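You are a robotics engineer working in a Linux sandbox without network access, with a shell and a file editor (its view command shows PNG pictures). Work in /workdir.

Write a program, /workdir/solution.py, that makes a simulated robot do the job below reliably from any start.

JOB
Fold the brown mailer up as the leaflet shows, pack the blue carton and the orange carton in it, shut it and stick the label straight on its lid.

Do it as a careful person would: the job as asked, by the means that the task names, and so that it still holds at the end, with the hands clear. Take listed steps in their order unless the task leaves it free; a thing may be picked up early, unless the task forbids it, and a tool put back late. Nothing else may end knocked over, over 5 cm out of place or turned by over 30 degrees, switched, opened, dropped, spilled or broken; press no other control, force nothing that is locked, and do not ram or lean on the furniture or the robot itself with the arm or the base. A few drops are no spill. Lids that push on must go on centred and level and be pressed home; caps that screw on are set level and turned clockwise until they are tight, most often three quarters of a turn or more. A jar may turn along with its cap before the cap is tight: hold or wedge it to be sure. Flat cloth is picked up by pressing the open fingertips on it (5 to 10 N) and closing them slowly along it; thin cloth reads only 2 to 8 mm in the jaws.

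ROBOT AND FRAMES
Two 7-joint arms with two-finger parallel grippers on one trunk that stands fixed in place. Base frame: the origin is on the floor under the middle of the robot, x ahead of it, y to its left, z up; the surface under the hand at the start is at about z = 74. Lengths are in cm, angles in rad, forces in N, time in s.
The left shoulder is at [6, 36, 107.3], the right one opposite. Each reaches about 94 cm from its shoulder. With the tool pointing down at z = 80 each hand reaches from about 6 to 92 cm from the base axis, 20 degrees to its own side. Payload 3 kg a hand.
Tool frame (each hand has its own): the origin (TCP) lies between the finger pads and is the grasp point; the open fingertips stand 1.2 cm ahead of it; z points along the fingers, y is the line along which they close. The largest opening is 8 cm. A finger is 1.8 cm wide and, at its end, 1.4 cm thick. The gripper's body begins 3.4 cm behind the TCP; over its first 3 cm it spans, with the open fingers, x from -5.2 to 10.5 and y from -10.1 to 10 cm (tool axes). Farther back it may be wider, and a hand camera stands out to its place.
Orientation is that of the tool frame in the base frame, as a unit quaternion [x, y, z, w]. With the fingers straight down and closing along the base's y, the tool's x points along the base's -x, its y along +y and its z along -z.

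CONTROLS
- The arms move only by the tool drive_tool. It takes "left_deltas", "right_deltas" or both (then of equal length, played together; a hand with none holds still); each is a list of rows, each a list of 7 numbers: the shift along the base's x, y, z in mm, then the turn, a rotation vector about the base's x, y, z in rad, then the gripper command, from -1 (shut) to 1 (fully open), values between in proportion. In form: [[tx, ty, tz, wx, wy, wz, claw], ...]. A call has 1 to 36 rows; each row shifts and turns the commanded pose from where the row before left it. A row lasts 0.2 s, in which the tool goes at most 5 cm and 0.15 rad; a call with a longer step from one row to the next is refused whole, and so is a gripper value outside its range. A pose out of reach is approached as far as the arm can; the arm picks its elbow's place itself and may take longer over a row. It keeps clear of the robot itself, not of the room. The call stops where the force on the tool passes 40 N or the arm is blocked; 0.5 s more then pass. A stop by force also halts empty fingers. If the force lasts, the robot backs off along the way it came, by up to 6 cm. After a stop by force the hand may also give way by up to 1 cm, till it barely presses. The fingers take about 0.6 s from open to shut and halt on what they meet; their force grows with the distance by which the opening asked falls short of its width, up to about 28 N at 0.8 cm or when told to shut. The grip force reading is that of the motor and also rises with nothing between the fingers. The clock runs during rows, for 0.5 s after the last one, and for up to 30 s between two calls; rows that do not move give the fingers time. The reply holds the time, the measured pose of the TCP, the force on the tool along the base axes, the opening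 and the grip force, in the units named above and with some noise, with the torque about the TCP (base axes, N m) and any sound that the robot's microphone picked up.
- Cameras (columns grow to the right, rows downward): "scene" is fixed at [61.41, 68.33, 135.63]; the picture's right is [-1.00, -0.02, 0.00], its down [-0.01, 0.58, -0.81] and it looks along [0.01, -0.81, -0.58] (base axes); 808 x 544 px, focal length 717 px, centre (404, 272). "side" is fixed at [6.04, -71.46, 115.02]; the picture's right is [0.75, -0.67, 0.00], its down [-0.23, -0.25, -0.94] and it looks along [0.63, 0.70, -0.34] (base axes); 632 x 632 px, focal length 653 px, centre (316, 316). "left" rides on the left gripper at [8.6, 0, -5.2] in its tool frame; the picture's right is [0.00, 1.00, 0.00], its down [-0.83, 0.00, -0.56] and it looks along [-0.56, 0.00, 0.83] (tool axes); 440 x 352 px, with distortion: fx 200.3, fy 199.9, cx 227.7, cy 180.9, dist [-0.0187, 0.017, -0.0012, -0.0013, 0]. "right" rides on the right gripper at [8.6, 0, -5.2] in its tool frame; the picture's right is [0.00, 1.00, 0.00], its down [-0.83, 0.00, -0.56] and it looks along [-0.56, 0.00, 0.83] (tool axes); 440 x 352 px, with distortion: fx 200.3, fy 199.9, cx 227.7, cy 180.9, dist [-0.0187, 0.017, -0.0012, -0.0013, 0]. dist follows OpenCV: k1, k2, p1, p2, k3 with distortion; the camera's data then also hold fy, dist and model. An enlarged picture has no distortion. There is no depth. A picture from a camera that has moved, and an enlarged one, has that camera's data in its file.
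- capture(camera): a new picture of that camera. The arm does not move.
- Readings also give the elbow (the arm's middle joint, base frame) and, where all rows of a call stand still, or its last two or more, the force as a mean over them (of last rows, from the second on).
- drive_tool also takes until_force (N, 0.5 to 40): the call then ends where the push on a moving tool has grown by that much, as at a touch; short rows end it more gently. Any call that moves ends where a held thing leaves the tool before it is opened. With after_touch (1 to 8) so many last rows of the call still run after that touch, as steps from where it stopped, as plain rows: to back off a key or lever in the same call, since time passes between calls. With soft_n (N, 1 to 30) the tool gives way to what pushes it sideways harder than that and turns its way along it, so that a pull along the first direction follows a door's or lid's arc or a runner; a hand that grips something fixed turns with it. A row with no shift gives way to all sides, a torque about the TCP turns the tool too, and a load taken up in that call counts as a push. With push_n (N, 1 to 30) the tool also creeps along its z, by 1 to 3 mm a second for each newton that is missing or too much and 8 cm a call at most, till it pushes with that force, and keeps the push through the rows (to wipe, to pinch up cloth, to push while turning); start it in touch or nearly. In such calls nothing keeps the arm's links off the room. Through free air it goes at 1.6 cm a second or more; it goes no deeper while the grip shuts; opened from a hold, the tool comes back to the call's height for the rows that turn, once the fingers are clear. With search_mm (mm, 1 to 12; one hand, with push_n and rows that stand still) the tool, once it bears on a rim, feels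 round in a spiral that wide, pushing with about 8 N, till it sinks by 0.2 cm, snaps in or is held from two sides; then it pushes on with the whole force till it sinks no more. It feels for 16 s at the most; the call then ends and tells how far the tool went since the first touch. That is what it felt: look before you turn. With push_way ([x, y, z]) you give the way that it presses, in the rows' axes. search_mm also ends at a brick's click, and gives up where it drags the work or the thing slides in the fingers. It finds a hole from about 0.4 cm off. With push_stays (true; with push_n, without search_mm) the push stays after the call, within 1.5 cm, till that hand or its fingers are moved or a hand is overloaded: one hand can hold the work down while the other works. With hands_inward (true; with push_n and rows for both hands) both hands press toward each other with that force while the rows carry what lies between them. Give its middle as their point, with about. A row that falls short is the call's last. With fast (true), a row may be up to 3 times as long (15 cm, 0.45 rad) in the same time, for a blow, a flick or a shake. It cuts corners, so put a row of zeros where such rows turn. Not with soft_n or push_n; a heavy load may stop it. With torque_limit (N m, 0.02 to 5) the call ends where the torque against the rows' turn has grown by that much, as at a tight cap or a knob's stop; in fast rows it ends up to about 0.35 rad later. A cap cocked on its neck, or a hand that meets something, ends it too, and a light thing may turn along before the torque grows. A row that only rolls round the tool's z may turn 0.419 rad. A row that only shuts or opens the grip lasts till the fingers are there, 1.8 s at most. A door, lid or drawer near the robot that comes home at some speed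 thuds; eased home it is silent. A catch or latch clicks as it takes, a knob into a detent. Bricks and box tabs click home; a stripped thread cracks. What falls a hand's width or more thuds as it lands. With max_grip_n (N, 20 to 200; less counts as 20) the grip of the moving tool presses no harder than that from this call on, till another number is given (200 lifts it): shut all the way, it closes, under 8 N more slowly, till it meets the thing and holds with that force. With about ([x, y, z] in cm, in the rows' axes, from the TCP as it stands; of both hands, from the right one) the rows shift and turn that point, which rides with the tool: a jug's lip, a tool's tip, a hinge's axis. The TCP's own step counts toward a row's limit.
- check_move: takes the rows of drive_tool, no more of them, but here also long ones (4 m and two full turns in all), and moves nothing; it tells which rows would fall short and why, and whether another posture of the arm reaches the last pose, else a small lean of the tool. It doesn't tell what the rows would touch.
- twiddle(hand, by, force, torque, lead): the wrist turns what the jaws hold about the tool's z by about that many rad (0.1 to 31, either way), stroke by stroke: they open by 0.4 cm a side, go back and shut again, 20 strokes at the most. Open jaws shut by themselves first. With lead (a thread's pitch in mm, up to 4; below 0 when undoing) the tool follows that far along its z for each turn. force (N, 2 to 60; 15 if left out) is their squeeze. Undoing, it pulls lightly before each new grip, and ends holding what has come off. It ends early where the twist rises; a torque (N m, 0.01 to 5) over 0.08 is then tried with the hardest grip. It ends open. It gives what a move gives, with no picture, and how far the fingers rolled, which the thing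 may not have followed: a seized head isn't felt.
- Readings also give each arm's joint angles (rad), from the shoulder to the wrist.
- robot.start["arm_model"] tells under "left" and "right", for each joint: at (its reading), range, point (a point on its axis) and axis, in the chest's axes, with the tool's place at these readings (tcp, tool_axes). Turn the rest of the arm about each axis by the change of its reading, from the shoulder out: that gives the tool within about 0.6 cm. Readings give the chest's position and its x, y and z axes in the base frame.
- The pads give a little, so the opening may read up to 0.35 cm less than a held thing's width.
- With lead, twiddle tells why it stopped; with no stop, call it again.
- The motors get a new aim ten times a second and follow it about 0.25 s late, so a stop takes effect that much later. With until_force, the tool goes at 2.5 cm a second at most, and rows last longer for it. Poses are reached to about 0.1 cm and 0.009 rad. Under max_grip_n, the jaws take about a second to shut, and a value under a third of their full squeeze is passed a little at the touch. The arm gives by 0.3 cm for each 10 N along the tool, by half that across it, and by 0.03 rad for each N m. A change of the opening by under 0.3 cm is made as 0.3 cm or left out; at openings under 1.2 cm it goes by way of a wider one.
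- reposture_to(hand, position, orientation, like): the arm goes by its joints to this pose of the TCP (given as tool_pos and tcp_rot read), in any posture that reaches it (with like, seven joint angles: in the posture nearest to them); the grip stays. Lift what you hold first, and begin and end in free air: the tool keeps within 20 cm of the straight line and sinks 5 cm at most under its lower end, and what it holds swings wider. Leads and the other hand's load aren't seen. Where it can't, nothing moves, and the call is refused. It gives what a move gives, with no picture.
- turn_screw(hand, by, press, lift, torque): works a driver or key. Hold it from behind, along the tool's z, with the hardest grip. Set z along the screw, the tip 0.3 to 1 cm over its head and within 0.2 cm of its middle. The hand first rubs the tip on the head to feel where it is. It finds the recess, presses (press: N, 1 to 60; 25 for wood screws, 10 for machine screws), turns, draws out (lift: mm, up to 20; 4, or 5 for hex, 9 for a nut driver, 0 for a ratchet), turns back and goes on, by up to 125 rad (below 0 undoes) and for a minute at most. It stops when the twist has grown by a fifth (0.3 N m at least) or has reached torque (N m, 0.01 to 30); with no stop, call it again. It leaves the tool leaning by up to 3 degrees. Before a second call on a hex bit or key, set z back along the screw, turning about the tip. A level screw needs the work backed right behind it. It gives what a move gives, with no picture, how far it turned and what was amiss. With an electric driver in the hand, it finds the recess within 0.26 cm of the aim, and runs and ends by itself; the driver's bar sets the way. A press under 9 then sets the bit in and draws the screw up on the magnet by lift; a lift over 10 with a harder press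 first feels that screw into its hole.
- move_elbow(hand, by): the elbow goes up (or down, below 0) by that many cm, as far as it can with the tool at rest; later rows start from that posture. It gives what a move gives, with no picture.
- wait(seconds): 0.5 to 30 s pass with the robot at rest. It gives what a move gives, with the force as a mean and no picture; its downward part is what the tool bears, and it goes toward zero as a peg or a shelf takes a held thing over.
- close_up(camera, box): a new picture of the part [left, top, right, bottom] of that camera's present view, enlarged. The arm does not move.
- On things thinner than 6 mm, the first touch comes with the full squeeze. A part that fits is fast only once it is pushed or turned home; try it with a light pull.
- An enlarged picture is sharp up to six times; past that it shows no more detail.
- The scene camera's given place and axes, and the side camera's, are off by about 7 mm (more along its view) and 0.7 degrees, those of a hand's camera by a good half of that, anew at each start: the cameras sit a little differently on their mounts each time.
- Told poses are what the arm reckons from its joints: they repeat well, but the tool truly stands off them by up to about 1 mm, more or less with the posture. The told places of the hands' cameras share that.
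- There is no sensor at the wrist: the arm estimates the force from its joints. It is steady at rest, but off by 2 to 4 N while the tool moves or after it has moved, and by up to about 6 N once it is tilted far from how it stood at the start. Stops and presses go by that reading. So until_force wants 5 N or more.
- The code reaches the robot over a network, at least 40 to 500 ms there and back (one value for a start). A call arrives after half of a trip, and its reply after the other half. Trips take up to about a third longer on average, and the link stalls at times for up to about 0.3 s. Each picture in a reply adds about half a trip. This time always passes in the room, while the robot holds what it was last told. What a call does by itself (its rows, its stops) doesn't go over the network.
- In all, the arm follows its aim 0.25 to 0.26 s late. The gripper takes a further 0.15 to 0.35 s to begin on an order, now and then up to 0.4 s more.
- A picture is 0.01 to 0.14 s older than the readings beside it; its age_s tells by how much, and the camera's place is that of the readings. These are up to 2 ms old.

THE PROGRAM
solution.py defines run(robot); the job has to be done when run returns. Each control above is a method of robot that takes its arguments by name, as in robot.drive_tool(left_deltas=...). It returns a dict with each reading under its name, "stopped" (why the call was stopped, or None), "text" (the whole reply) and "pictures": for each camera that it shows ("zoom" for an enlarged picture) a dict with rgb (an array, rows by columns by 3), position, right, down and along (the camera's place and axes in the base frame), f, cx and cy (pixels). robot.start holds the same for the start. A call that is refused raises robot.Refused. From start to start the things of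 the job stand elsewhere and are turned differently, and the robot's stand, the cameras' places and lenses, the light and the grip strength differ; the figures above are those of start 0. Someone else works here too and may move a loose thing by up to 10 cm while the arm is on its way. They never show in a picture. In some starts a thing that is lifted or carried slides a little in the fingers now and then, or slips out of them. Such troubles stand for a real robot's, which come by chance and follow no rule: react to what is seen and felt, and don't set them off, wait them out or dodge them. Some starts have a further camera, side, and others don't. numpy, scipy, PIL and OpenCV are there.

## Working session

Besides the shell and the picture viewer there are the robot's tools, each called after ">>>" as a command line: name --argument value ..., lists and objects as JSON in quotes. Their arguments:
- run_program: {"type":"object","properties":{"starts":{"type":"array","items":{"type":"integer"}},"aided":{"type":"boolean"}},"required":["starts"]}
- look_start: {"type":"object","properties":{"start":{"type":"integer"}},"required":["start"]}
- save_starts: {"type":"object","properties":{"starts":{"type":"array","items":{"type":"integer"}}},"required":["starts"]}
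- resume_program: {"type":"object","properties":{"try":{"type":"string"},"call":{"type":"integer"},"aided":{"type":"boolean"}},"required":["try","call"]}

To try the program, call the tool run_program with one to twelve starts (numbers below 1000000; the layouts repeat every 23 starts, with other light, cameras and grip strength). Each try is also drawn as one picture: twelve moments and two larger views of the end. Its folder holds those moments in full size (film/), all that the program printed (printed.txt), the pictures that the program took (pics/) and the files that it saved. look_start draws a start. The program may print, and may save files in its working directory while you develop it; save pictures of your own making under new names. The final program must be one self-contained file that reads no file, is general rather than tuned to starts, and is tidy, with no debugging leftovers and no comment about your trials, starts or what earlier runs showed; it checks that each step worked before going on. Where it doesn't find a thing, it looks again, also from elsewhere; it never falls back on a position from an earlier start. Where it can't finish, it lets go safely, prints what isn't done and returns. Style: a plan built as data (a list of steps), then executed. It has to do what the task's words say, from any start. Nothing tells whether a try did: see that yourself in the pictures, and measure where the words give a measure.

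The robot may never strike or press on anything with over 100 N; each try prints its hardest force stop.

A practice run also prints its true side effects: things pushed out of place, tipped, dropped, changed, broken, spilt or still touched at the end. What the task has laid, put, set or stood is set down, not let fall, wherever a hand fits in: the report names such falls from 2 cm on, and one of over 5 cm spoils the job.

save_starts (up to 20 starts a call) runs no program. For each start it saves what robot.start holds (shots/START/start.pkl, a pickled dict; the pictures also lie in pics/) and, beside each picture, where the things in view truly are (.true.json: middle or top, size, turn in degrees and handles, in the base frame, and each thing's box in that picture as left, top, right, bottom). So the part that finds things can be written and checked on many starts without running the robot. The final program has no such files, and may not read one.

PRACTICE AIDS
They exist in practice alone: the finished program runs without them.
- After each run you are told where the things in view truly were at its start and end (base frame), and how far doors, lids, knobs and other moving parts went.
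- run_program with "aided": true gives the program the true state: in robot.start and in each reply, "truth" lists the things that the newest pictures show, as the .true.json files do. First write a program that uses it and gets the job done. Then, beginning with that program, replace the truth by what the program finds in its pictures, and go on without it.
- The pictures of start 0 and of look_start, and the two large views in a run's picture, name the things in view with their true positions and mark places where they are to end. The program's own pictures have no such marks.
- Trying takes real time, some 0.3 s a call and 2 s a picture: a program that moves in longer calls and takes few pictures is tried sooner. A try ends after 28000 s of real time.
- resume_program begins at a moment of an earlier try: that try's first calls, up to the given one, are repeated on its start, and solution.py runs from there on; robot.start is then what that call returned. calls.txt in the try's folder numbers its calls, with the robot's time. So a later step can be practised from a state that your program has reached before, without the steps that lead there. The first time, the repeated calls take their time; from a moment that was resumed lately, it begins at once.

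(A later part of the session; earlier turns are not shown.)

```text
truly, parts that move: brown mailer right inner wall turns from 90 (shut) to 0 (open) degrees: 0 at the start, -0.6 to 99.5 on the way, 88.8 at the end; brown mailer right wall top turns from 90 (shut) to 0 (open) degrees: 0 at the start, -0.7 to 99.1 on the way, 90.4 at the end; brown mailer right front ear turns from 90 (shut) to 0 (open) degrees: -0 at the start, -28.1 to 147.8 on the way, 89.5 at the end; brown mailer right outer wall turns from 90 (shut) to 0 (open) degrees: -0 at the start, -1.2 to 90.5 on the way, 89.5 at the end; brown mailer right back ear turns from 90 (shut) to 0 (open) degrees: 0 at the start, -46.8 to 150.6 on the way, 89.5 at the end; brown mailer left lid wing turns from 90 (shut) to 0 (open) degrees: 0 at the start, 0 to 152.9 on the way, 88.8 at the end; brown mailer front wall turns from 90 (shut) to 0 (open) degrees: 0 at the start, -0.2 to 146.8 on the way, 89.4 at the end; brown mailer tuck flap turns from 90 (shut) to 0 (open) degrees: -0 at the start, -0 to 109.9 on the way, 88 at the end
The mailer is folded, packed, shut and labelled.

start 451: the program ran to its end; ended at 926 s after 427 calls; force stops 0; side effects: none; picture: runs/110_start451/film.png
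truly, at the start (base frame, cm): brown mailer middle [66.9, 2.5, 74.1], turned 152.0 degrees; blue carton middle [72.2, -27.0, 75.1], turned -17.0 degrees; brown mailer inside top [66.7, 2.2, 74.3], turned 152.0 degrees; orange carton middle [56.8, -29.2, 75.1], turned -69.0 degrees; label middle [68.5, 27.0, 81.5], turned -58.0 degrees; label feeder middle [72.3, 29.4, 77.7], turned -58.0 degrees; brown mailer right front ear middle [61.0, 14.6, 74.1], turned to -0.0 degrees (shut 90.0, open 0.0); brown mailer tuck flap middle [55.8, -18.2, 74.1], turned to -0.0 degrees (shut 90.0, open 0.0); brown mailer front wall middle [70.6, 9.6, 74.1], turned to 0.0 degrees (shut 90.0, open 0.0); brown mailer right outer wall middle [56.7, 8.0, 74.1], turned to -0.0 degrees (shut 90.0, open 0.0); brown mailer right wall top middle [54.1, 9.4, 74.1], turned to 0.0 degrees (shut 90.0, open 0.0); brown mailer right inner wall middle [51.5, 10.7, 74.1], turned to 0.0 degrees (shut 90.0, open 0.0); brown mailer lid middle [59.4, -11.5, 74.1], turned to -0.0 degrees (shut 90.0, open 0.0); brown mailer left lid wing middle [67.8, -16.1, 74.1], turned to 0.0 degrees (shut 90.0, open 0.0); brown mailer right lid wing middle [50.8, -7.1, 74.1], turned to 0.0 degrees (shut 90.0, open 0.0); brown mailer left front ear middle [80.2, 4.4, 74.1], turned to -0.0 degrees (shut 90.0, open 0.0)
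truly, at the end (base frame, cm): brown mailer middle [57.2, -5.1, 74.1], turned -90.0 degrees; blue carton middle [57.5, -1.0, 75.4], turned -90.0 degrees; brown mailer inside top [57.6, -5.1, 74.3], turned -90.0 degrees; orange carton middle [57.4, -7.6, 75.4], turned -90.0 degrees; label middle [57.4, -8.3, 79.4], turned -90.0 degrees; label feeder middle [72.3, 29.4, 77.7], turned -58.0 degrees; brown mailer right wall top middle [57.2, -13.6, 79.4], turned to 90.7 degrees (shut 90.0, open 0.0); brown mailer left wall top middle [57.3, 3.4, 79.5], turned to 90.1 degrees (shut 90.0, open 0.0); brown mailer right back ear middle [60.2, -13.6, 76.6], turned to 89.5 degrees (shut 90.0, open 0.0); brown mailer left back ear middle [60.3, 3.4, 76.6], turned to 89.5 degrees (shut 90.0, open 0.0); brown mailer right outer wall middle [57.2, -14.0, 76.8], turned to 89.5 degrees (shut 90.0, open 0.0); brown mailer left outer wall middle [57.3, 3.7, 76.8], turned to 89.5 degrees (shut 90.0, open 0.0); brown mailer right lid wing middle [57.3, -12.8, 77.3], turned to 88.8 degrees (shut 90.0, open 0.0); brown mailer right inner wall middle [57.2, -13.2, 76.8], turned to 88.5 degrees (shut 90.0, open 0.0); brown mailer left lid wing middle [57.3, 2.6, 77.3], turned to 88.8 degrees (shut 90.0, open 0.0); brown mailer left inner wall middle [57.3, 3.0, 76.8], turned to 89.1 degrees (shut 90.0, open 0.0)
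truly, parts that move: brown mailer right front ear turns from 90 (shut) to 0 (open) degrees: -0 at the start, -68.2 to 147.1 on the way, 89.5 at the end; brown mailer tuck flap turns from 90 (shut) to 0 (open) degrees: -0 at the start, -0.2 to 110.2 on the way, 88 at the end; brown mailer front wall turns from 90 (shut) to 0 (open) degrees: 0 at the start, 0 to 157.8 on the way, 89.3 at the end; brown mailer right outer wall turns from 90 (shut) to 0 (open) degrees: -0 at the start, -0.6 to 90.4 on the way, 89.5 at the end; brown mailer right wall top turns from 90 (shut) to 0 (open) degrees: 0 at the start, -1.5 to 99.3 on the way, 90.7 at the end; brown mailer right inner wall turns from 90 (shut) to 0 (open) degrees: 0 at the start, -1.4 to 99.1 on the way, 88.5 at the end; brown mailer lid turns from 90 (shut) to 0 (open) degrees: -0 at the start, -20.3 to 91.5 on the way, 91.5 at the end; brown mailer left lid wing turns from 90 (shut) to 0 (open) degrees: 0 at the start, 0 to 150.7 on the way, 88.8 at the end
Could not pack the blue carton this time: the carton is not in the fingers.
The mailer is folded, packed, shut and labelled.

start 452: the program ran to its end; ended at 843 s after 400 calls; force stops 0; side effects: none; picture: runs/110_start452/film.png
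truly, at the start (base frame, cm): brown mailer middle [61.4, 11.5, 74.1], turned -163.0 degrees; blue carton middle [48.6, -24.5, 75.1], turned 69.0 degrees; brown mailer inside top [61.5, 11.1, 74.3], turned -163.0 degrees; orange carton middle [60.5, -28.7, 75.1], turned 91.0 degrees; label middle [51.9, 32.8, 81.5], turned -68.0 degrees; label feeder middle [56.1, 34.5, 77.7], turned -68.0 degrees; brown mailer front wall middle [59.0, 19.1, 74.1], turned to 0.0 degrees (shut 90.0, open 0.0); brown mailer left front ear middle [69.4, 22.3, 74.1], turned to -0.0 degrees (shut 90.0, open 0.0); brown mailer right lid wing middle [57.0, -6.7, 74.1], turned to 0.0 degrees (shut 90.0, open 0.0); brown mailer right front ear middle [48.7, 15.8, 74.1], turned to -0.0 degrees (shut 90.0, open 0.0); brown mailer right back ear middle [53.4, 0.7, 74.1], turned to 0.0 degrees (shut 90.0, open 0.0); brown mailer left outer wall middle [72.4, 14.9, 74.1], turned to -0.0 degrees (shut 90.0, open 0.0); brown mailer tuck flap middle [68.4, -10.9, 74.1], turned to -0.0 degrees (shut 90.0, open 0.0); brown mailer left wall top middle [75.3, 15.8, 74.1], turned to 0.0 degrees (shut 90.0, open 0.0); brown mailer lid middle [66.2, -3.8, 74.1], turned to -0.0 degrees (shut 90.0, open 0.0); brown mailer right outer wall middle [50.5, 8.0, 74.1], turned to -0.0 degrees (shut 90.0, open 0.0)
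truly, at the end (base frame, cm): brown mailer middle [57.2, 7.8, 74.1], turned -90.0 degrees; blue carton middle [57.5, 12.2, 75.4], turned 89.0 degrees; orange carton middle [57.5, 5.4, 75.4], turned 89.0 degrees; label middle [57.4, 4.9, 79.4], turned -90.0 degrees; label feeder middle [56.1, 34.5, 77.7], turned -68.0 degrees; brown mailer right wall top middle [57.1, -0.7, 79.5], turned to 90.1 degrees (shut 90.0, open 0.0); brown mailer left wall top middle [57.2, 16.3, 79.5], turned to 90.0 degrees (shut 90.0, open 0.0); brown mailer right back ear middle [60.1, -0.7, 76.6], turned to 89.5 degrees (shut 90.0, open 0.0); brown mailer left back ear middle [60.2, 16.3, 76.6], turned to 89.5 degrees (shut 90.0, open 0.0); brown mailer right outer wall middle [57.1, -1.0, 76.8], turned to 89.5 degrees (shut 90.0, open 0.0); brown mailer left outer wall middle [57.2, 16.7, 76.8], turned to 89.5 degrees (shut 90.0, open 0.0); brown mailer right lid wing middle [57.2, 0.1, 77.3], turned to 88.8 degrees (shut 90.0, open 0.0); brown mailer left lid wing middle [57.3, 15.5, 77.3], turned to 88.8 degrees (shut 90.0, open 0.0); brown mailer right inner wall middle [57.1, -0.3, 76.8], turned to 89.1 degrees (shut 90.0, open 0.0); brown mailer left inner wall middle [57.2, 15.9, 76.8], turned to 89.2 degrees (shut 90.0, open 0.0); brown mailer right front ear middle [54.0, -0.7, 76.7], turned to 89.5 degrees (shut 90.0, open 0.0)
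truly, parts that move: brown mailer front wall turns from 90 (shut) to 0 (open) degrees: 0 at the start, 0 to 147.4 on the way, 89.4 at the end; brown mailer left front ear turns from 90 (shut) to 0 (open) degrees: -0 at the start, -29.9 to 148.8 on the way, 89.5 at the end; brown mailer right lid wing turns from 90 (shut) to 0 (open) degrees: 0 at the start, -10.4 to 151.9 on the way, 88.8 at the end; brown mailer right front ear turns from 90 (shut) to 0 (open) degrees: -0 at the start, -29.9 to 156.6 on the way, 89.5 at the end; brown mailer right back ear turns from 90 (shut) to 0 (open) degrees: 0 at the start, -42.2 to 153.1 on the way, 89.5 at the end; brown mailer left outer wall turns from 90 (shut) to 0 (open) degrees: -0 at the start, -0 to 90.5 on the way, 89.5 at the end; brown mailer tuck flap turns from 90 (shut) to 0 (open) degrees: -0 at the start, -0 to 110.4 on the way, 87.9 at the end; brown mailer left wall top turns from 90 (shut) to 0 (open) degrees: 0 at the start, -0.5 to 98.3 on the way, 90 at the end
The mailer is folded, packed, shut and labelled.

start 453: the program ran to its end; ended at 857 s after 396 calls; force stops 0; side effects: none; picture: runs/110_start453/film.png
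truly, at the start (base frame, cm): brown mailer middle [60.3, -10.8, 74.1], turned 34.0 degrees; blue carton middle [71.2, -26.8, 75.1], turned -76.0 degrees; brown mailer inside top [60.1, -10.5, 74.3], turned 34.0 degrees; orange carton middle [52.9, -33.4, 75.1], turned -158.0 degrees; label middle [50.4, 23.8, 81.5], turned -70.0 degrees; label feeder middle [54.7, 25.4, 77.7], turned -70.0 degrees; brown mailer left front ear middle [55.8, -23.5, 74.1], turned to -0.0 degrees (shut 90.0, open 0.0); brown mailer right lid wing middle [59.3, 7.8, 74.1], turned to 0.0 degrees (shut 90.0, open 0.0); brown mailer right back ear middle [64.8, 1.8, 74.1], turned to 0.0 degrees (shut 90.0, open 0.0); brown mailer left inner wall middle [45.9, -20.6, 74.1], turned to 0.0 degrees (shut 90.0, open 0.0); brown mailer left wall top middle [48.3, -19.0, 74.1], turned to 0.0 degrees (shut 90.0, open 0.0); brown mailer left outer wall middle [50.8, -17.3, 74.1], turned to -0.0 degrees (shut 90.0, open 0.0); brown mailer tuck flap middle [47.2, 8.6, 74.1], turned to -0.0 degrees (shut 90.0, open 0.0); brown mailer lid middle [51.4, 2.4, 74.1], turned to -0.0 degrees (shut 90.0, open 0.0); brown mailer front wall middle [64.8, -17.5, 74.1], turned to 0.0 degrees (shut 90.0, open 0.0); brown mailer right inner wall middle [74.7, -1.1, 74.1], turned to 0.0 degrees (shut 90.0, open 0.0)
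truly, at the end (base frame, cm): brown mailer middle [57.0, -4.1, 74.1], turned -90.0 degrees; blue carton middle [57.3, 0.2, 75.4], turned -90.0 degrees; brown mailer inside top [57.4, -4.1, 74.3], turned -90.0 degrees; orange carton middle [57.3, -6.6, 75.4], turned -90.0 degrees; label middle [57.2, -7.2, 79.4], turned -90.0 degrees; label feeder middle [54.7, 25.4, 77.7], turned -70.0 degrees; brown mailer left wall top middle [57.0, 4.4, 79.5], turned to 90.1 degrees (shut 90.0, open 0.0); brown mailer right wall top middle [57.0, -12.6, 79.5], turned to 89.9 degrees (shut 90.0, open 0.0); brown mailer left back ear middle [60.0, 4.4, 76.6], turned to 89.5 degrees (shut 90.0, open 0.0); brown mailer right back ear middle [60.0, -12.6, 76.6], turned to 89.5 degrees (shut 90.0, open 0.0); brown mailer left outer wall middle [57.0, 4.8, 76.8], turned to 89.5 degrees (shut 90.0, open 0.0); brown mailer right outer wall middle [57.0, -12.9, 76.8], turned to 89.5 degrees (shut 90.0, open 0.0); brown mailer left lid wing middle [57.1, 3.7, 77.3], turned to 88.8 degrees (shut 90.0, open 0.0); brown mailer right lid wing middle [57.1, -11.8, 77.3], turned to 88.8 degrees (shut 90.0, open 0.0); brown mailer left inner wall middle [57.0, 4.1, 76.8], turned to 89.1 degrees (shut 90.0, open 0.0); brown mailer right inner wall middle [57.0, -12.2, 76.9], turned to 89.4 degrees (shut 90.0, open 0.0)
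truly, parts that move: brown mailer left front ear turns from 90 (shut) to 0 (open) degrees: -0 at the start, -31.5 to 147.5 on the way, 89.5 at the end; brown mailer right lid wing turns from 90 (shut) to 0 (open) degrees: 0 at the start, -11 to 151.5 on the way, 88.8 at the end; brown mailer right back ear turns from 90 (shut) to 0 (open) degrees: 0 at the start, -44.9 to 151.8 on the way, 89.5 at the end; brown mailer left inner wall turns from 90 (shut) to 0 (open) degrees: 0 at the start, 0 to 97.7 on the way, 89.1 at the end; brown mailer left wall top turns from 90 (shut) to 0 (open) degrees: 0 at the start, -0.5 to 98.8 on the way, 90.1 at the end; brown mailer left outer wall turns from 90 (shut) to 0 (open) degrees: -0 at the start, -0 to 90.6 on the way, 89.5 at the end; brown mailer tuck flap turns from 90 (shut) to 0 (open) degrees: -0 at the start, -0 to 114.9 on the way, 88 at the end; brown mailer lid turns from 90 (shut) to 0 (open) degrees: -0 at the start, -19.7 to 91.5 on the way, 91.5 at the end
The mailer is folded, packed, shut and labelled.

start 454: the program ran to its end; ended at 931 s after 435 calls; force stops 1, the hardest at 40 N; side effects: none; picture: runs/110_start454/film.png
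truly, at the start (base frame, cm): brown mailer middle [66.9, 11.1, 74.1], turned -148.0 degrees; blue carton middle [59.0, -31.4, 75.1], turned -41.0 degrees; brown mailer inside top [67.2, 10.8, 74.3], turned -148.0 degrees; orange carton middle [59.4, -13.3, 75.1], turned 109.0 degrees; label middle [76.4, 32.0, 81.5], turned -88.0 degrees; brown mailer front wall middle [62.7, 17.9, 74.1], turned to 0.0 degrees (shut 90.0, open 0.0); brown mailer left front ear middle [72.0, 23.5, 74.1], turned to -0.0 degrees (shut 90.0, open 0.0); brown mailer right front ear middle [53.6, 12.1, 74.1], turned to -0.0 degrees (shut 90.0, open 0.0); label feeder middle [81.0, 32.2, 77.7], turned -88.0 degrees; brown mailer left outer wall middle [76.7, 17.2, 74.1], turned to -0.0 degrees (shut 90.0, open 0.0); brown mailer left wall top middle [79.3, 18.7, 74.1], turned to 0.0 degrees (shut 90.0, open 0.0); brown mailer right lid wing middle [67.2, -7.6, 74.1], turned to 0.0 degrees (shut 90.0, open 0.0); brown mailer right outer wall middle [57.2, 5.1, 74.1], turned to -0.0 degrees (shut 90.0, open 0.0); brown mailer left inner wall middle [81.8, 20.3, 74.1], turned to 0.0 degrees (shut 90.0, open 0.0); brown mailer right wall top middle [54.6, 3.5, 74.1], turned to 0.0 degrees (shut 90.0, open 0.0); brown mailer back wall middle [71.2, 4.2, 74.1], turned to -0.0 degrees (shut 90.0, open 0.0)
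truly, at the end (base frame, cm): brown mailer middle [57.2, 5.9, 74.1], turned -90.0 degrees; blue carton middle [57.5, 9.9, 75.4], turned -90.0 degrees; brown mailer inside top [57.6, 5.9, 74.3], turned -90.0 degrees; orange carton middle [57.5, 3.4, 75.4], turned 92.0 degrees; label middle [57.5, 2.6, 79.4], turned -90.0 degrees; brown mailer left wall top middle [57.1, 14.4, 79.5], turned to 89.6 degrees (shut 90.0, open 0.0); brown mailer right wall top middle [57.2, -2.6, 79.5], turned to 89.1 degrees (shut 90.0, open 0.0); brown mailer left back ear middle [60.1, 14.4, 76.6], turned to 89.5 degrees (shut 90.0, open 0.0); brown mailer right back ear middle [60.2, -2.6, 76.6], turned to 89.5 degrees (shut 90.0, open 0.0); brown mailer left outer wall middle [57.1, 14.8, 76.8], turned to 89.5 degrees (shut 90.0, open 0.0); brown mailer right outer wall middle [57.2, -2.9, 76.8], turned to 89.5 degrees (shut 90.0, open 0.0); brown mailer left lid wing middle [57.2, 13.7, 77.3], turned to 88.8 degrees (shut 90.0, open 0.0); brown mailer right lid wing middle [57.3, -1.8, 77.3], turned to 88.8 degrees (shut 90.0, open 0.0); brown mailer left inner wall middle [57.1, 14.1, 76.9], turned to 89.6 degrees (shut 90.0, open 0.0); brown mailer right inner wall middle [57.2, -2.2, 76.9], turned to 90.2 degrees (shut 90.0, open 0.0); label feeder middle [81.0, 32.2, 77.7], turned -88.0 degrees
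truly, parts that move: brown mailer front wall turns from 90 (shut) to 0 (open) degrees: 0 at the start, -0.9 to 147.2 on the way, 89.4 at the end; brown mailer left front ear turns from 90 (shut) to 0 (open) degrees: -0 at the start, -29.3 to 148.3 on the way, 89.5 at the end; brown mailer right front ear turns from 90 (shut) to 0 (open) degrees: -0 at the start, -29.3 to 151.8 on the way, 89.5 at the end; brown mailer left outer wall turns from 90 (shut) to 0 (open) degrees: -0 at the start, -0.3 to 90.5 on the way, 89.5 at the end; brown mailer left wall top turns from 90 (shut) to 0 (open) degrees: 0 at the start, -0.6 to 98.7 on the way, 89.6 at the end; brown mailer right lid wing turns from 90 (shut) to 0 (open) degrees: 0 at the start, -11.1 to 153.3 on the way, 88.8 at the end; brown mailer right outer wall turns from 90 (shut) to 0 (open) degrees: -0 at the start, -1.6 to 90.5 on the way, 89.5 at the end; brown mailer left inner wall turns from 90 (shut) to 0 (open) degrees: 0 at the start, 0 to 99.6 on the way, 89.6 at the end
Could not slide the mailer to the table's edge this time: stopped in row 27 (left hand): the force on the tool passed its limit at 40 N (the readings are from after the stop); the commanded pose is now the measured one.
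Could not slide the mailer to the table's edge this time: stopped in row 7 (left hand): the force on the tool changed by as much as was asked; the commanded pose now lies on the row's line, as far along as the tool got.
The mailer is folded, packed, shut and labelled.

start 455: the program ran to its end; ended at 832 s after 410 calls; force stops 0; side effects: none; picture: runs/110_start455/film.png
truly, at the start (base frame, cm): brown mailer middle [67.5, 5.0, 74.1], turned 158.0 degrees; blue carton middle [67.7, -26.9, 75.1], turned -151.0 degrees; brown mailer inside top [67.4, 4.6, 74.3], turned 158.0 degrees; orange carton middle [82.9, -19.1, 75.1], turned -167.0 degrees; label middle [87.8, 42.0, 81.5], turned -114.0 degrees; brown mailer right inner wall middle [51.4, 11.5, 74.1], turned to -0.0 degrees (shut 90.0, open 0.0); brown mailer right wall top middle [54.1, 10.4, 74.1], turned to -0.0 degrees (shut 90.0, open 0.0); brown mailer right outer wall middle [56.9, 9.3, 74.1], turned to -0.0 degrees (shut 90.0, open 0.0); brown mailer right front ear middle [60.5, 16.4, 74.1], turned to -0.0 degrees (shut 90.0, open 0.0); brown mailer tuck flap middle [58.7, -16.8, 74.1], turned to -0.0 degrees (shut 90.0, open 0.0); brown mailer right back ear middle [54.5, 1.7, 74.1], turned to 0.0 degrees (shut 90.0, open 0.0); brown mailer lid middle [61.5, -9.8, 74.1], turned to -0.0 degrees (shut 90.0, open 0.0); brown mailer left lid wing middle [70.4, -13.5, 74.1], turned to 0.0 degrees (shut 90.0, open 0.0); brown mailer front wall middle [70.6, 12.4, 74.1], turned to 0.0 degrees (shut 90.0, open 0.0); brown mailer right lid wing middle [52.6, -6.3, 74.1], turned to 0.0 degrees (shut 90.0, open 0.0); brown mailer back wall middle [64.5, -2.5, 74.1], turned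 to -0.0 degrees (shut 90.0, open 0.0)
truly, at the end (base frame, cm): brown mailer middle [61.2, 8.4, 74.1], turned -89.0 degrees; blue carton middle [61.5, 12.9, 75.4], turned 91.0 degrees; brown mailer inside top [61.6, 8.4, 74.3], turned -89.0 degrees; orange carton middle [61.4, 6.0, 75.4], turned 91.0 degrees; label middle [61.7, 5.3, 79.4], turned -89.0 degrees; brown mailer right wall top middle [61.3, -0.2, 79.5], turned to 90.3 degrees (shut 90.0, open 0.0); brown mailer left wall top middle [61.0, 16.9, 79.5], turned to 89.3 degrees (shut 90.0, open 0.0); brown mailer right outer wall middle [61.3, -0.5, 76.8], turned to 89.5 degrees (shut 90.0, open 0.0); brown mailer left outer wall middle [61.0, 17.2, 76.8], turned to 89.5 degrees (shut 90.0, open 0.0); brown mailer left back ear middle [64.0, 16.9, 76.6], turned to 89.5 degrees (shut 90.0, open 0.0); brown mailer right back ear middle [64.3, -0.1, 76.6], turned to 89.5 degrees (shut 90.0, open 0.0); brown mailer right lid wing middle [61.3, 0.6, 77.3], turned to 88.8 degrees (shut 90.0, open 0.0); brown mailer right inner wall middle [61.3, 0.2, 76.8], turned to 89.0 degrees (shut 90.0, open 0.0); brown mailer left lid wing middle [61.1, 16.1, 77.3], turned to 88.8 degrees (shut 90.0, open 0.0); brown mailer left inner wall middle [61.0, 16.5, 76.9], turned to 90.0 degrees (shut 90.0, open 0.0); brown mailer right front ear middle [58.2, -0.2, 76.7], turned to 89.5 degrees (shut 90.0, open 0.0)
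truly, parts that move: brown mailer right inner wall turns from 90 (shut) to 0 (open) degrees: -0 at the start, -0.6 to 99.2 on the way, 89 at the end; brown mailer right wall top turns from 90 (shut) to 0 (open) degrees: -0 at the start, -0.9 to 99 on the way, 90.3 at the end; brown mailer right outer wall turns from 90 (shut) to 0 (open) degrees: -0 at the start, -1 to 90.5 on the way, 89.5 at the end; brown mailer right front ear turns from 90 (shut) to 0 (open) degrees: -0 at the start, -38.7 to 155.6 on the way, 89.5 at the end; brown mailer tuck flap turns from 90 (shut) to 0 (open) degrees: -0 at the start, -0.3 to 113.3 on the way, 88 at the end; brown mailer right back ear turns from 90 (shut) to 0 (open) degrees: 0 at the start, -42.9 to 151.9 on the way, 89.5 at the end; brown mailer lid turns from 90 (shut) to 0 (open) degrees: -0 at the start, -21.4 to 91.5 on the way, 91.5 at the end; brown mailer left lid wing turns from 90 (shut) to 0 (open) degrees: 0 at the start, 0 to 154 on the way, 88.8 at the end
Could not slide the mailer to the table's edge this time: stopped in row 10 (left hand): the force on the tool changed by as much as was asked; the commanded pose now lies on the row's line, as far along as the tool got.
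Could not slide the mailer to the table's edge this time: stopped in row 8 (left hand): the force on the tool changed by as much as was asked; the commanded pose now lies on the row's line, as far along as the tool got.
The mailer is folded, packed, shut and labelled.

start 456: the program ran to its end; ended at 970 s after 388 calls; force stops 0; side effects: none; picture: runs/110_start456/film.png
truly, at the start (base frame, cm): brown mailer middle [58.1, -18.9, 74.1], turned -23.0 degrees; blue carton middle [52.2, -37.7, 75.1], turned 80.0 degrees; brown mailer inside top [58.2, -18.5, 74.3], turned -23.0 degrees; orange carton middle [76.6, -37.8, 75.1], turned 46.0 degrees; label middle [49.9, 9.9, 81.5], turned -65.0 degrees; label feeder middle [54.0, 11.8, 77.7], turned -65.0 degrees; brown mailer left front ear middle [45.0, -22.0, 74.1], turned to -0.0 degrees (shut 90.0, open 0.0); brown mailer front wall middle [55.0, -26.3, 74.1], turned to 0.0 degrees (shut 90.0, open 0.0); brown mailer left back ear middle [51.1, -7.4, 74.1], turned to 0.0 degrees (shut 90.0, open 0.0); brown mailer left lid wing middle [55.4, -0.4, 74.1], turned to 0.0 degrees (shut 90.0, open 0.0); brown mailer left wall top middle [44.7, -13.3, 74.1], turned to 0.0 degrees (shut 90.0, open 0.0); brown mailer left inner wall middle [42.0, -12.2, 74.1], turned to 0.0 degrees (shut 90.0, open 0.0); brown mailer left outer wall middle [47.4, -14.4, 74.1], turned to -0.0 degrees (shut 90.0, open 0.0); brown mailer right front ear middle [65.0, -30.4, 74.1], turned to -0.0 degrees (shut 90.0, open 0.0); brown mailer lid middle [64.2, -4.2, 74.1], turned to -0.0 degrees (shut 90.0, open 0.0); brown mailer back wall middle [61.2, -11.4, 74.1], turned to -0.0 degrees (shut 90.0,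 open 0.0)
truly, at the end (base frame, cm): brown mailer middle [57.1, -8.1, 74.1], turned -90.0 degrees; blue carton middle [57.5, -3.8, 75.4], turned 89.0 degrees; brown mailer inside top [57.5, -8.1, 74.3], turned -90.0 degrees; orange carton middle [57.3, -10.6, 75.4], turned 90.0 degrees; label middle [57.3, -11.1, 79.4], turned -90.0 degrees; label feeder middle [54.0, 11.8, 77.7], turned -65.0 degrees; brown mailer right wall top middle [57.0, -16.6, 79.4], turned to 90.7 degrees (shut 90.0, open 0.0); brown mailer left wall top middle [57.1, 0.4, 79.5], turned to 90.0 degrees (shut 90.0, open 0.0); brown mailer right back ear middle [60.0, -16.6, 76.6], turned to 89.5 degrees (shut 90.0, open 0.0); brown mailer left back ear middle [60.1, 0.4, 76.6], turned to 89.5 degrees (shut 90.0, open 0.0); brown mailer right outer wall middle [57.0, -16.9, 76.8], turned to 89.5 degrees (shut 90.0, open 0.0); brown mailer left outer wall middle [57.1, 0.8, 76.8], turned to 89.5 degrees (shut 90.0, open 0.0); brown mailer right lid wing middle [57.1, -15.8, 77.3], turned to 88.8 degrees (shut 90.0, open 0.0); brown mailer right inner wall middle [57.0, -16.2, 76.8], turned to 88.5 degrees (shut 90.0, open 0.0); brown mailer left lid wing middle [57.2, -0.4, 77.3], turned to 88.8 degrees (shut 90.0, open 0.0); brown mailer left inner wall middle [57.1, 0.0, 76.9], turned to 89.3 degrees (shut 90.0, open 0.0)
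truly, parts that move: brown mailer left front ear turns from 90 (shut) to 0 (open) degrees: -0 at the start, -54.2 to 147.1 on the way, 89.5 at the end; brown mailer front wall turns from 90 (shut) to 0 (open) degrees: 0 at the start, 0 to 154 on the way, 89.4 at the end; brown mailer left back ear turns from 90 (shut) to 0 (open) degrees: 0 at the start, -46.8 to 150.4 on the way, 89.5 at the end; brown mailer left lid wing turns from 90 (shut) to 0 (open) degrees: 0 at the start, 0 to 152.3 on the way, 88.8 at the end; brown mailer left wall top turns from 90 (shut) to 0 (open) degrees: 0 at the start, -0.6 to 98.4 on the way, 90 at the end; brown mailer left inner wall turns from 90 (shut) to 0 (open) degrees: 0 at the start, -0.2 to 99.1 on the way, 89.3 at the end; brown mailer left outer wall turns from 90 (shut) to 0 (open) degrees: -0 at the start, -0.3 to 90.6 on the way, 89.5 at the end; brown mailer right front ear turns from 90 (shut) to 0 (open) degrees: -0 at the start, -54.2 to 144.7 on the way, 89.5 at the end
The mailer is folded, packed, shut and labelled.

start 457: the program ran to its end; ended at 952 s after 379 calls; force stops 3, the hardest at 44 N; side effects: pk mailer right front ear is still touched; picture: runs/110_start457/film.png
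truly, at the start (base frame, cm): brown mailer middle [65.1, 11.4, 74.1], turned -172.0 degrees; blue carton middle [64.4, -39.7, 75.1], turned 129.0 degrees; brown mailer inside top [65.1, 11.0, 74.3], turned -172.0 degrees; orange carton middle [69.6, -29.4, 75.1], turned 2.0 degrees; label middle [60.0, 31.5, 81.5], turned -106.0 degrees; brown mailer right lid wing middle [57.8, -5.8, 74.1], turned to 0.0 degrees (shut 90.0, open 0.0); label feeder middle [64.3, 30.3, 77.7], turned -106.0 degrees; brown mailer tuck flap middle [68.4, -11.8, 74.1], turned to -0.0 degrees (shut 90.0, open 0.0); brown mailer front wall middle [63.9, 19.4, 74.1], turned to 0.0 degrees (shut 90.0, open 0.0); brown mailer right back ear middle [55.4, 2.1, 74.1], turned to 0.0 degrees (shut 90.0, open 0.0); brown mailer right front ear middle [53.2, 17.7, 74.1], turned to -0.0 degrees (shut 90.0, open 0.0); brown mailer lid middle [67.3, -4.4, 74.1], turned to -0.0 degrees (shut 90.0, open 0.0); brown mailer right outer wall middle [53.7, 9.8, 74.1], turned to -0.0 degrees (shut 90.0, open 0.0); brown mailer left front ear middle [74.7, 20.8, 74.1], turned to -0.0 degrees (shut 90.0, open 0.0); brown mailer right wall top middle [50.7, 9.4, 74.1], turned to 0.0 degrees (shut 90.0, open 0.0); brown mailer left outer wall middle [76.4, 13.1, 74.1], turned to -0.0 degrees (shut 90.0, open 0.0)
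truly, at the end (base frame, cm): brown mailer middle [58.9, -28.8, 102.0], turned 15.0 degrees; blue carton middle [65.0, -41.0, 75.1], turned -180.0 degrees; brown mailer inside top [58.8, -28.4, 102.0], turned 15.0 degrees; orange carton middle [74.5, -40.1, 75.1], turned 90.0 degrees; label middle [60.0, 31.5, 81.5], turned -106.0 degrees; brown mailer right back ear middle [66.2, -22.9, 103.3], turned to 90.6 degrees (shut 90.0, open 0.0); brown mailer right front ear middle [68.0, -28.6, 105.1], turned to 84.1 degrees (shut 90.0, open 0.0); brown mailer back wall middle [57.4, -23.0, 102.9], turned to 88.1 degrees (shut 90.0, open 0.0); brown mailer front wall middle [60.2, -33.1, 106.1], turned to 88.2 degrees (shut 90.0, open 0.0); brown mailer right outer wall middle [70.0, -25.7, 101.8], turned to 3.3 degrees (shut 90.0, open 0.0); brown mailer lid middle [56.8, -19.8, 110.1], turned to -7.2 degrees (shut 90.0, open 0.0); brown mailer right lid wing middle [66.0, -17.2, 109.9], turned to -1.5 degrees (shut 90.0, open 0.0); brown mailer right wall top middle [72.8, -24.9, 102.0], turned to 35.7 degrees (shut 90.0, open 0.0); brown mailer right inner wall middle [74.9, -23.7, 103.7], turned to 0.2 degrees (shut 90.0, open 0.0); brown mailer left inner wall middle [50.9, -30.1, 104.9], turned to 90.4 degrees (shut 90.0, open 0.0); brown mailer left wall top middle [50.5, -29.5, 107.4], turned to 88.8 degrees (shut 90.0, open 0.0)
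truly, parts that move: brown mailer right lid wing turns from 90 (shut) to 0 (open) degrees: 0 at the start, -10.6 to 24.9 on the way, -1.5 at the end; brown mailer tuck flap turns from 90 (shut) to 0 (open) degrees: -0 at the start, -0 to -0 on the way, 0 at the end; brown mailer front wall turns from 90 (shut) to 0 (open) degrees: 0 at the start, 0 to 146.8 on the way, 88.2 at the end; brown mailer right back ear turns from 90 (shut) to 0 (open) degrees: 0 at the start, -43.7 to 154.1 on the way, 90.6 at the end; brown mailer right front ear turns from 90 (shut) to 0 (open) degrees: -0 at the start, -27.9 to 90.2 on the way, 84.1 at the end; brown mailer lid turns from 90 (shut) to 0 (open) degrees: -0 at the start, -20.4 to 10 on the way, -7.2 at the end; brown mailer right outer wall turns from 90 (shut) to 0 (open) degrees: -0 at the start, -1 to 17.6 on the way, 3.3 at the end; brown mailer left front ear turns from 90 (shut) to 0 (open) degrees: -0 at the start, -27.9 to 147.9 on the way, 89.5 at the end
Could not fold the right ears in this time: stopped in row 15 (left hand): the force on the tool passed its limit at 40 N (the readings are from after the stop); the commanded pose is now the measured one.
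Could not fold and lock the right side this time: stopped in row 3 (right hand): the force on the tool passed its limit at 44 N (the readings are from after the stop); the commanded pose is now the measured one.
Stopped: the mailer does not look as it should. Not done: fold and lock the right side; pack the blue carton; pack the orange carton; fold the left wing; fold the right wing; draw the mailer to the middle; kink the tuck flap; fold the tuck flap; shut the lid; press the lid home; lay the label on the lid; press the label on.

start 458: the program ran to its end; ended at 775 s after 382 calls; force stops 0; side effects: none; picture: runs/110_start458/film.png
truly, at the start (base frame, cm): brown mailer middle [63.8, -27.7, 74.1], turned -18.0 degrees; blue carton middle [66.2, -44.7, 75.1], turned 90.0 degrees; brown mailer inside top [63.9, -27.3, 74.3], turned -18.0 degrees; orange carton middle [78.2, -45.1, 75.1], turned -164.0 degrees; label middle [71.6, 23.8, 81.5], turned -76.0 degrees; brown mailer left front ear middle [51.0, -31.8, 74.1], turned to -0.0 degrees (shut 90.0, open 0.0); brown mailer front wall middle [61.3, -35.3, 74.1], turned to 0.0 degrees (shut 90.0, open 0.0); brown mailer left lid wing middle [59.6, -9.4, 74.1], turned to 0.0 degrees (shut 90.0, open 0.0); brown mailer tuck flap middle [71.1, -5.4, 74.1], turned to -0.0 degrees (shut 90.0, open 0.0); brown mailer left outer wall middle [52.9, -24.1, 74.1], turned to -0.0 degrees (shut 90.0, open 0.0); brown mailer left wall top middle [50.0, -23.2, 74.1], turned to -0.0 degrees (shut 90.0, open 0.0); brown mailer left inner wall middle [47.2, -22.2, 74.1], turned to -0.0 degrees (shut 90.0, open 0.0); brown mailer lid middle [68.7, -12.5, 74.1], turned to -0.0 degrees (shut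 90.0, open 0.0); brown mailer right front ear middle [71.6, -38.6, 74.1], turned to -0.0 degrees (shut 90.0, open 0.0); brown mailer left back ear middle [55.9, -16.8, 74.1], turned to 0.0 degrees (shut 90.0, open 0.0); label feeder middle [76.1, 24.8, 77.7], turned -76.0 degrees
truly, at the end (base frame, cm): brown mailer middle [57.2, -5.0, 74.1], turned -90.0 degrees; blue carton middle [57.8, -0.6, 75.4], turned 87.0 degrees; brown mailer inside top [57.6, -5.0, 74.3], turned -90.0 degrees; orange carton middle [57.6, -7.6, 75.4], turned 90.0 degrees; label middle [57.4, -8.2, 79.4], turned -90.0 degrees; label feeder middle [76.1, 24.8, 77.7], turned -76.0 degrees; brown mailer left wall top middle [57.2, 3.5, 79.5], turned to 88.8 degrees (shut 90.0, open 0.0); brown mailer right wall top middle [57.3, -13.5, 79.5], turned to 90.1 degrees (shut 90.0, open 0.0); brown mailer left back ear middle [60.2, 3.5, 76.6], turned to 89.5 degrees (shut 90.0, open 0.0); brown mailer right back ear middle [60.3, -13.5, 76.6], turned to 89.5 degrees (shut 90.0, open 0.0); brown mailer right outer wall middle [57.3, -13.9, 76.8], turned to 89.5 degrees (shut 90.0, open 0.0); brown mailer left outer wall middle [57.2, 3.9, 76.8], turned to 89.5 degrees (shut 90.0, open 0.0); brown mailer left lid wing middle [57.3, 2.7, 77.3], turned to 88.8 degrees (shut 90.0, open 0.0); brown mailer right lid wing middle [57.3, -12.7, 77.3], turned to 88.8 degrees (shut 90.0, open 0.0); brown mailer left inner wall middle [57.2, 3.1, 76.9], turned to 90.4 degrees (shut 90.0, open 0.0); brown mailer right inner wall middle [57.3, -13.1, 76.8], turned to 89.1 degrees (shut 90.0, open 0.0)
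truly, parts that move: brown mailer left front ear turns from 90 (shut) to 0 (open) degrees: -0 at the start, -33.6 to 149.5 on the way, 89.5 at the end; brown mailer front wall turns from 90 (shut) to 0 (open) degrees: 0 at the start, 0 to 148.3 on the way, 89.4 at the end; brown mailer left lid wing turns from 90 (shut) to 0 (open) degrees: 0 at the start, 0 to 152.6 on the way, 88.8 at the end; brown mailer tuck flap turns from 90 (shut) to 0 (open) degrees: -0 at the start, -0.1 to 112.9 on the way, 88 at the end; brown mailer left outer wall turns from 90 (shut) to 0 (open) degrees: -0 at the start, -0.4 to 90.5 on the way, 89.5 at the end; brown mailer left wall top turns from 90 (shut) to 0 (open) degrees: -0 at the start, -0.5 to 98.9 on the way, 88.8 at the end; brown mailer left inner wall turns from 90 (shut) to 0 (open) degrees: -0 at the start, -0 to 104.1 on the way, 90.4 at the end; brown mailer lid turns from 90 (shut) to 0 (open) degrees: -0 at the start, -19.9 to 91.5 on the way, 91.5 at the end
Could not slide the mailer to the table's edge this time: stopped in row 33 (right hand): the force on the tool changed by as much as was asked; the commanded pose now lies on the row's line, as far along as the tool got.
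The mailer is folded, packed, shut and labelled.
```

```bash
cd /workdir; ls; cmp solution.py sol_109_final.py && echo same; ls runs | tail -30; wc -l src/*.py
```

```text
__pycache__
arms.py
b.py
ch.py
dev.py
dry.py
ds.py
e1.py
e10.py
e11.py
e12.py
e13.py
e14.py
e15.py
e16.py
e17.py
e18.py
e19.py
e2.py
e20.py
e21.py
e22.py
e23.py
e24.py
e25.py
e26.py
e27.py
e28.py
e29.py
e3.py
e30.py
e4.py
e5.py
e6.py
e7.py
e8.py
e9.py
ed.py
ex.py
geom.py
gx.py
ka.py
kin.py
lay.py
leaf.py
lg.py
lib.py
mk.py
mk.sh
mk2.py
mon.py
ortho.py
pics
pr.py
rp.py
runs
s1.py
s2.py
s412.pk
shots
show.py
sl.py
sol_092_final.py
sol_100_final.py
sol_104_final.py
sol_105.py
sol_109_final.py
solution.py
src
src_076
start0
t1.py
t10.py
t11.py
t12.py
t13.py
t14.py
t15.py
t16.py
t17.py
t18.py
t19.py
t2.py
t20.py
t21.py
t22.py
t23.py
t24.py
t25.py
t26.py
t27.py
t28.py
t29.py
t3.py
t30.py
t31.py
t32.py
t33.py
t34.py
t35.py
t36.py
t37.py
t38.py
t39.py
t4.py
t40.py
t41.py
t42.py
t43.py
t44.py
t45.py
t46.py
t47.py
t48.py
t49.py
t5.py
t50.py
t51.py
t52.py
t53.py
t54.py
t55.py
t56.py
t57.py
t58.py
t59.py
t6.py
t60.py
t61.py
t62.py
t63.py
t64.py
t65.py
t66.py
t67.py
t68.py
t69.py
t7.py
t70.py
t71.py
t72.py
t73.py
t74.py
t75.py
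t76.py
t77.py
t78.py
t8.py
t80.py
t81.py
t82.py
t83.py
t84.py
t85.py
t86.py
t87.py
t88.py
t89.py
t9.py
t90.py
t91.py
t92.py
t93.py
t94.py
t95.py
t96.py
t97.py
tr.py
trk.py
v
x_label.py
x_pinch.py
x_sw.py
x_tuck.py
same
104_start423
105_start412
106_start412
107_start412
108_start412
109_start436
109_start437
109_start438
109_start439
109_start440
109_start441
109_start442
109_start443
109_start444
109_start445
109_start446
109_start447
110_start448
110_start449
110_start450
110_start451
110_start452
110_start453
110_start454
110_start455
110_start456
110_start457
110_start458
x412
y412
  116 src/p1.py
   70 src/p2.py
  175 src/p3.py
  186 src/p4.py
  135 src/p5.py
  231 src/p6.py
  202 src/p7.py
  631 src/p8.py
   75 src/p9.py
 1821 total
```

```bash
cd /workdir; cat runs/110_start457/printed.txt; cat runs/110_start457/calls.txt | tail -130 | cut -c1-200; ls runs/110_start457 runs/110_start457/pics | tail -80
```

```text
Could not fold the right ears in this time: stopped in row 15 (left hand): the force on the tool passed its limit at 40 N (the readings are from after the stop); the commanded pose is now the measured one.
Could not fold and lock the right side this time: stopped in row 3 (right hand): the force on the tool passed its limit at 44 N (the readings are from after the stop); the commanded pose is now the measured one.
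Stopped: the mailer does not look as it should. Not done: fold and lock the right side; pack the blue carton; pack the orange carton; fold the left wing; fold the right wing; draw the mailer to the middle; kink the tuck flap; fold the tuck flap; shut the lid; press the lid home; lay the label on the lid; press the label on.
250 653.2 s drive_tool
251 655.0 s drive_tool
252 657.8 s drive_tool
253 660.5 s drive_tool
254 662.3 s drive_tool
255 665.7 s drive_tool
256 667.9 s drive_tool
257 669.9 s drive_tool
258 673.3 s drive_tool
259 674.7 s drive_tool
260 677.2 s drive_tool
261 680.2 s drive_tool
262 682.2 s drive_tool
263 686.4 s drive_tool
264 688.6 s reposture_to
265 689.1 s capture
266 689.8 s capture
267 696.1 s drive_tool
268 696.6 s capture
269 699.3 s drive_tool
270 701.1 s drive_tool
271 702.3 s drive_tool
272 704.6 s drive_tool
273 706.6 s drive_tool
274 708.5 s drive_tool
275 711.5 s drive_tool
276 712.0 s capture
277 712.7 s capture
278 718.3 s reposture_to
279 720.6 s reposture_to
280 723.0 s drive_tool
281 723.5 s capture
282 726.2 s drive_tool
283 728.0 s drive_tool
284 730.0 s drive_tool
285 734.8 s drive_tool
286 737.4 s drive_tool
287 741.0 s drive_tool
288 743.0 s drive_tool
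289 744.8 s drive_tool
290 747.2 s drive_tool
291 753.2 s drive_tool
292 755.8 s drive_tool
293 759.8 s drive_tool
294 764.6 s drive_tool
295 766.0 s drive_tool
296 768.2 s drive_tool
297 770.2 s drive_tool
298 772.4 s drive_tool
299 774.6 s drive_tool
300 779.0 s drive_tool
301 781.3 s reposture_to
302 781.8 s capture
303 782.5 s capture
304 788.7 s reposture_to
305 791.0 s reposture_to
306 794.1 s drive_tool
307 794.5 s capture
308 798.1 s drive_tool
309 799.7 s drive_tool
310 801.7 s drive_tool
311 806.5 s drive_tool
312 809.2 s drive_tool
313 812.8 s drive_tool
314 814.7 s drive_tool
315 816.5 s drive_tool
316 819.5 s drive_tool
317 825.1 s drive_tool
318 827.7 s drive_tool
319 831.7 s drive_tool
320 836.5 s drive_tool
321 838.1 s drive_tool
322 842.3 s drive_tool
323 845.1 s drive_tool
324 848.5 s drive_tool
325 849.9 s drive_tool
326 851.9 s drive_tool
327 853.7 s drive_tool
328 856.6 s drive_tool
329 859.5 s drive_tool
330 861.3 s drive_tool
331 862.8 s drive_tool
332 865.3 s drive_tool
333 868.7 s drive_tool
334 870.1 s drive_tool
335 872.5 s drive_tool
336 876.1 s drive_tool
337 877.7 s drive_tool
338 881.9 s drive_tool
339 884.2 s reposture_to
340 884.6 s capture
341 885.3 s capture
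342 890.3 s capture
343 894.0 s drive_tool
344 894.4 s capture
345 895.1 s capture
346 897.9 s drive_tool
347 898.4 s capture
348 899.1 s capture
349 902.0 s drive_tool
350 902.4 s capture
351 903.2 s capture
352 906.2 s drive_tool
353 907.9 s reposture_to
354 908.4 s capture
355 909.1 s capture
356 912.4 s capture
357 916.1 s drive_tool
358 916.6 s capture
359 917.3 s capture
360 919.9 s drive_tool
361 920.4 s capture
362 921.2 s capture
363 924.0 s drive_tool
364 924.5 s capture
365 925.2 s capture
366 929.1 s drive_tool
367 931.1 s reposture_to
368 931.6 s capture
369 932.3 s capture
370 937.8 s capture
371 942.2 s drive_tool
372 942.6 s capture
373 943.3 s capture
374 946.0 s drive_tool
375 946.4 s capture
376 947.1 s capture
377 950.0 s drive_tool
378 950.5 s capture
379 951.2 s capture
239_right.json
239_right.png
271_left.json
271_left.png
272_right.json
272_right.png
276_left.json
276_left.png
314_left.json
314_left.png
315_right.json
315_right.png
317_right.json
317_right.png
325_left.json
325_left.png
326_right.json
326_right.png
331_left.json
331_left.png
353_left.json
353_left.png
354_right.json
354_right.png
358_left.json
358_left.png
393_left.json
393_left.png
394_right.json
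394_right.png
395_scene.json
395_scene.png
397_left.json
397_left.png
398_right.json
398_right.png
400_left.json
400_left.png
401_right.json
401_right.png
403_left.json
403_left.png
404_right.json
404_right.png
407_left.json
407_left.png
408_right.json
408_right.png
409_scene.json
409_scene.png
411_left.json
411_left.png
412_right.json
412_right.png
414_left.json
414_left.png
415_right.json
415_right.png
417_left.json
417_left.png
418_right.json
418_right.png
421_left.json
421_left.png
422_right.json
422_right.png
423_scene.json
423_scene.png
425_left.json
425_left.png
426_right.json
426_right.png
428_left.json
428_left.png
429_right.json
429_right.png
431_left.json
431_left.png
432_right.json
432_right.png
```

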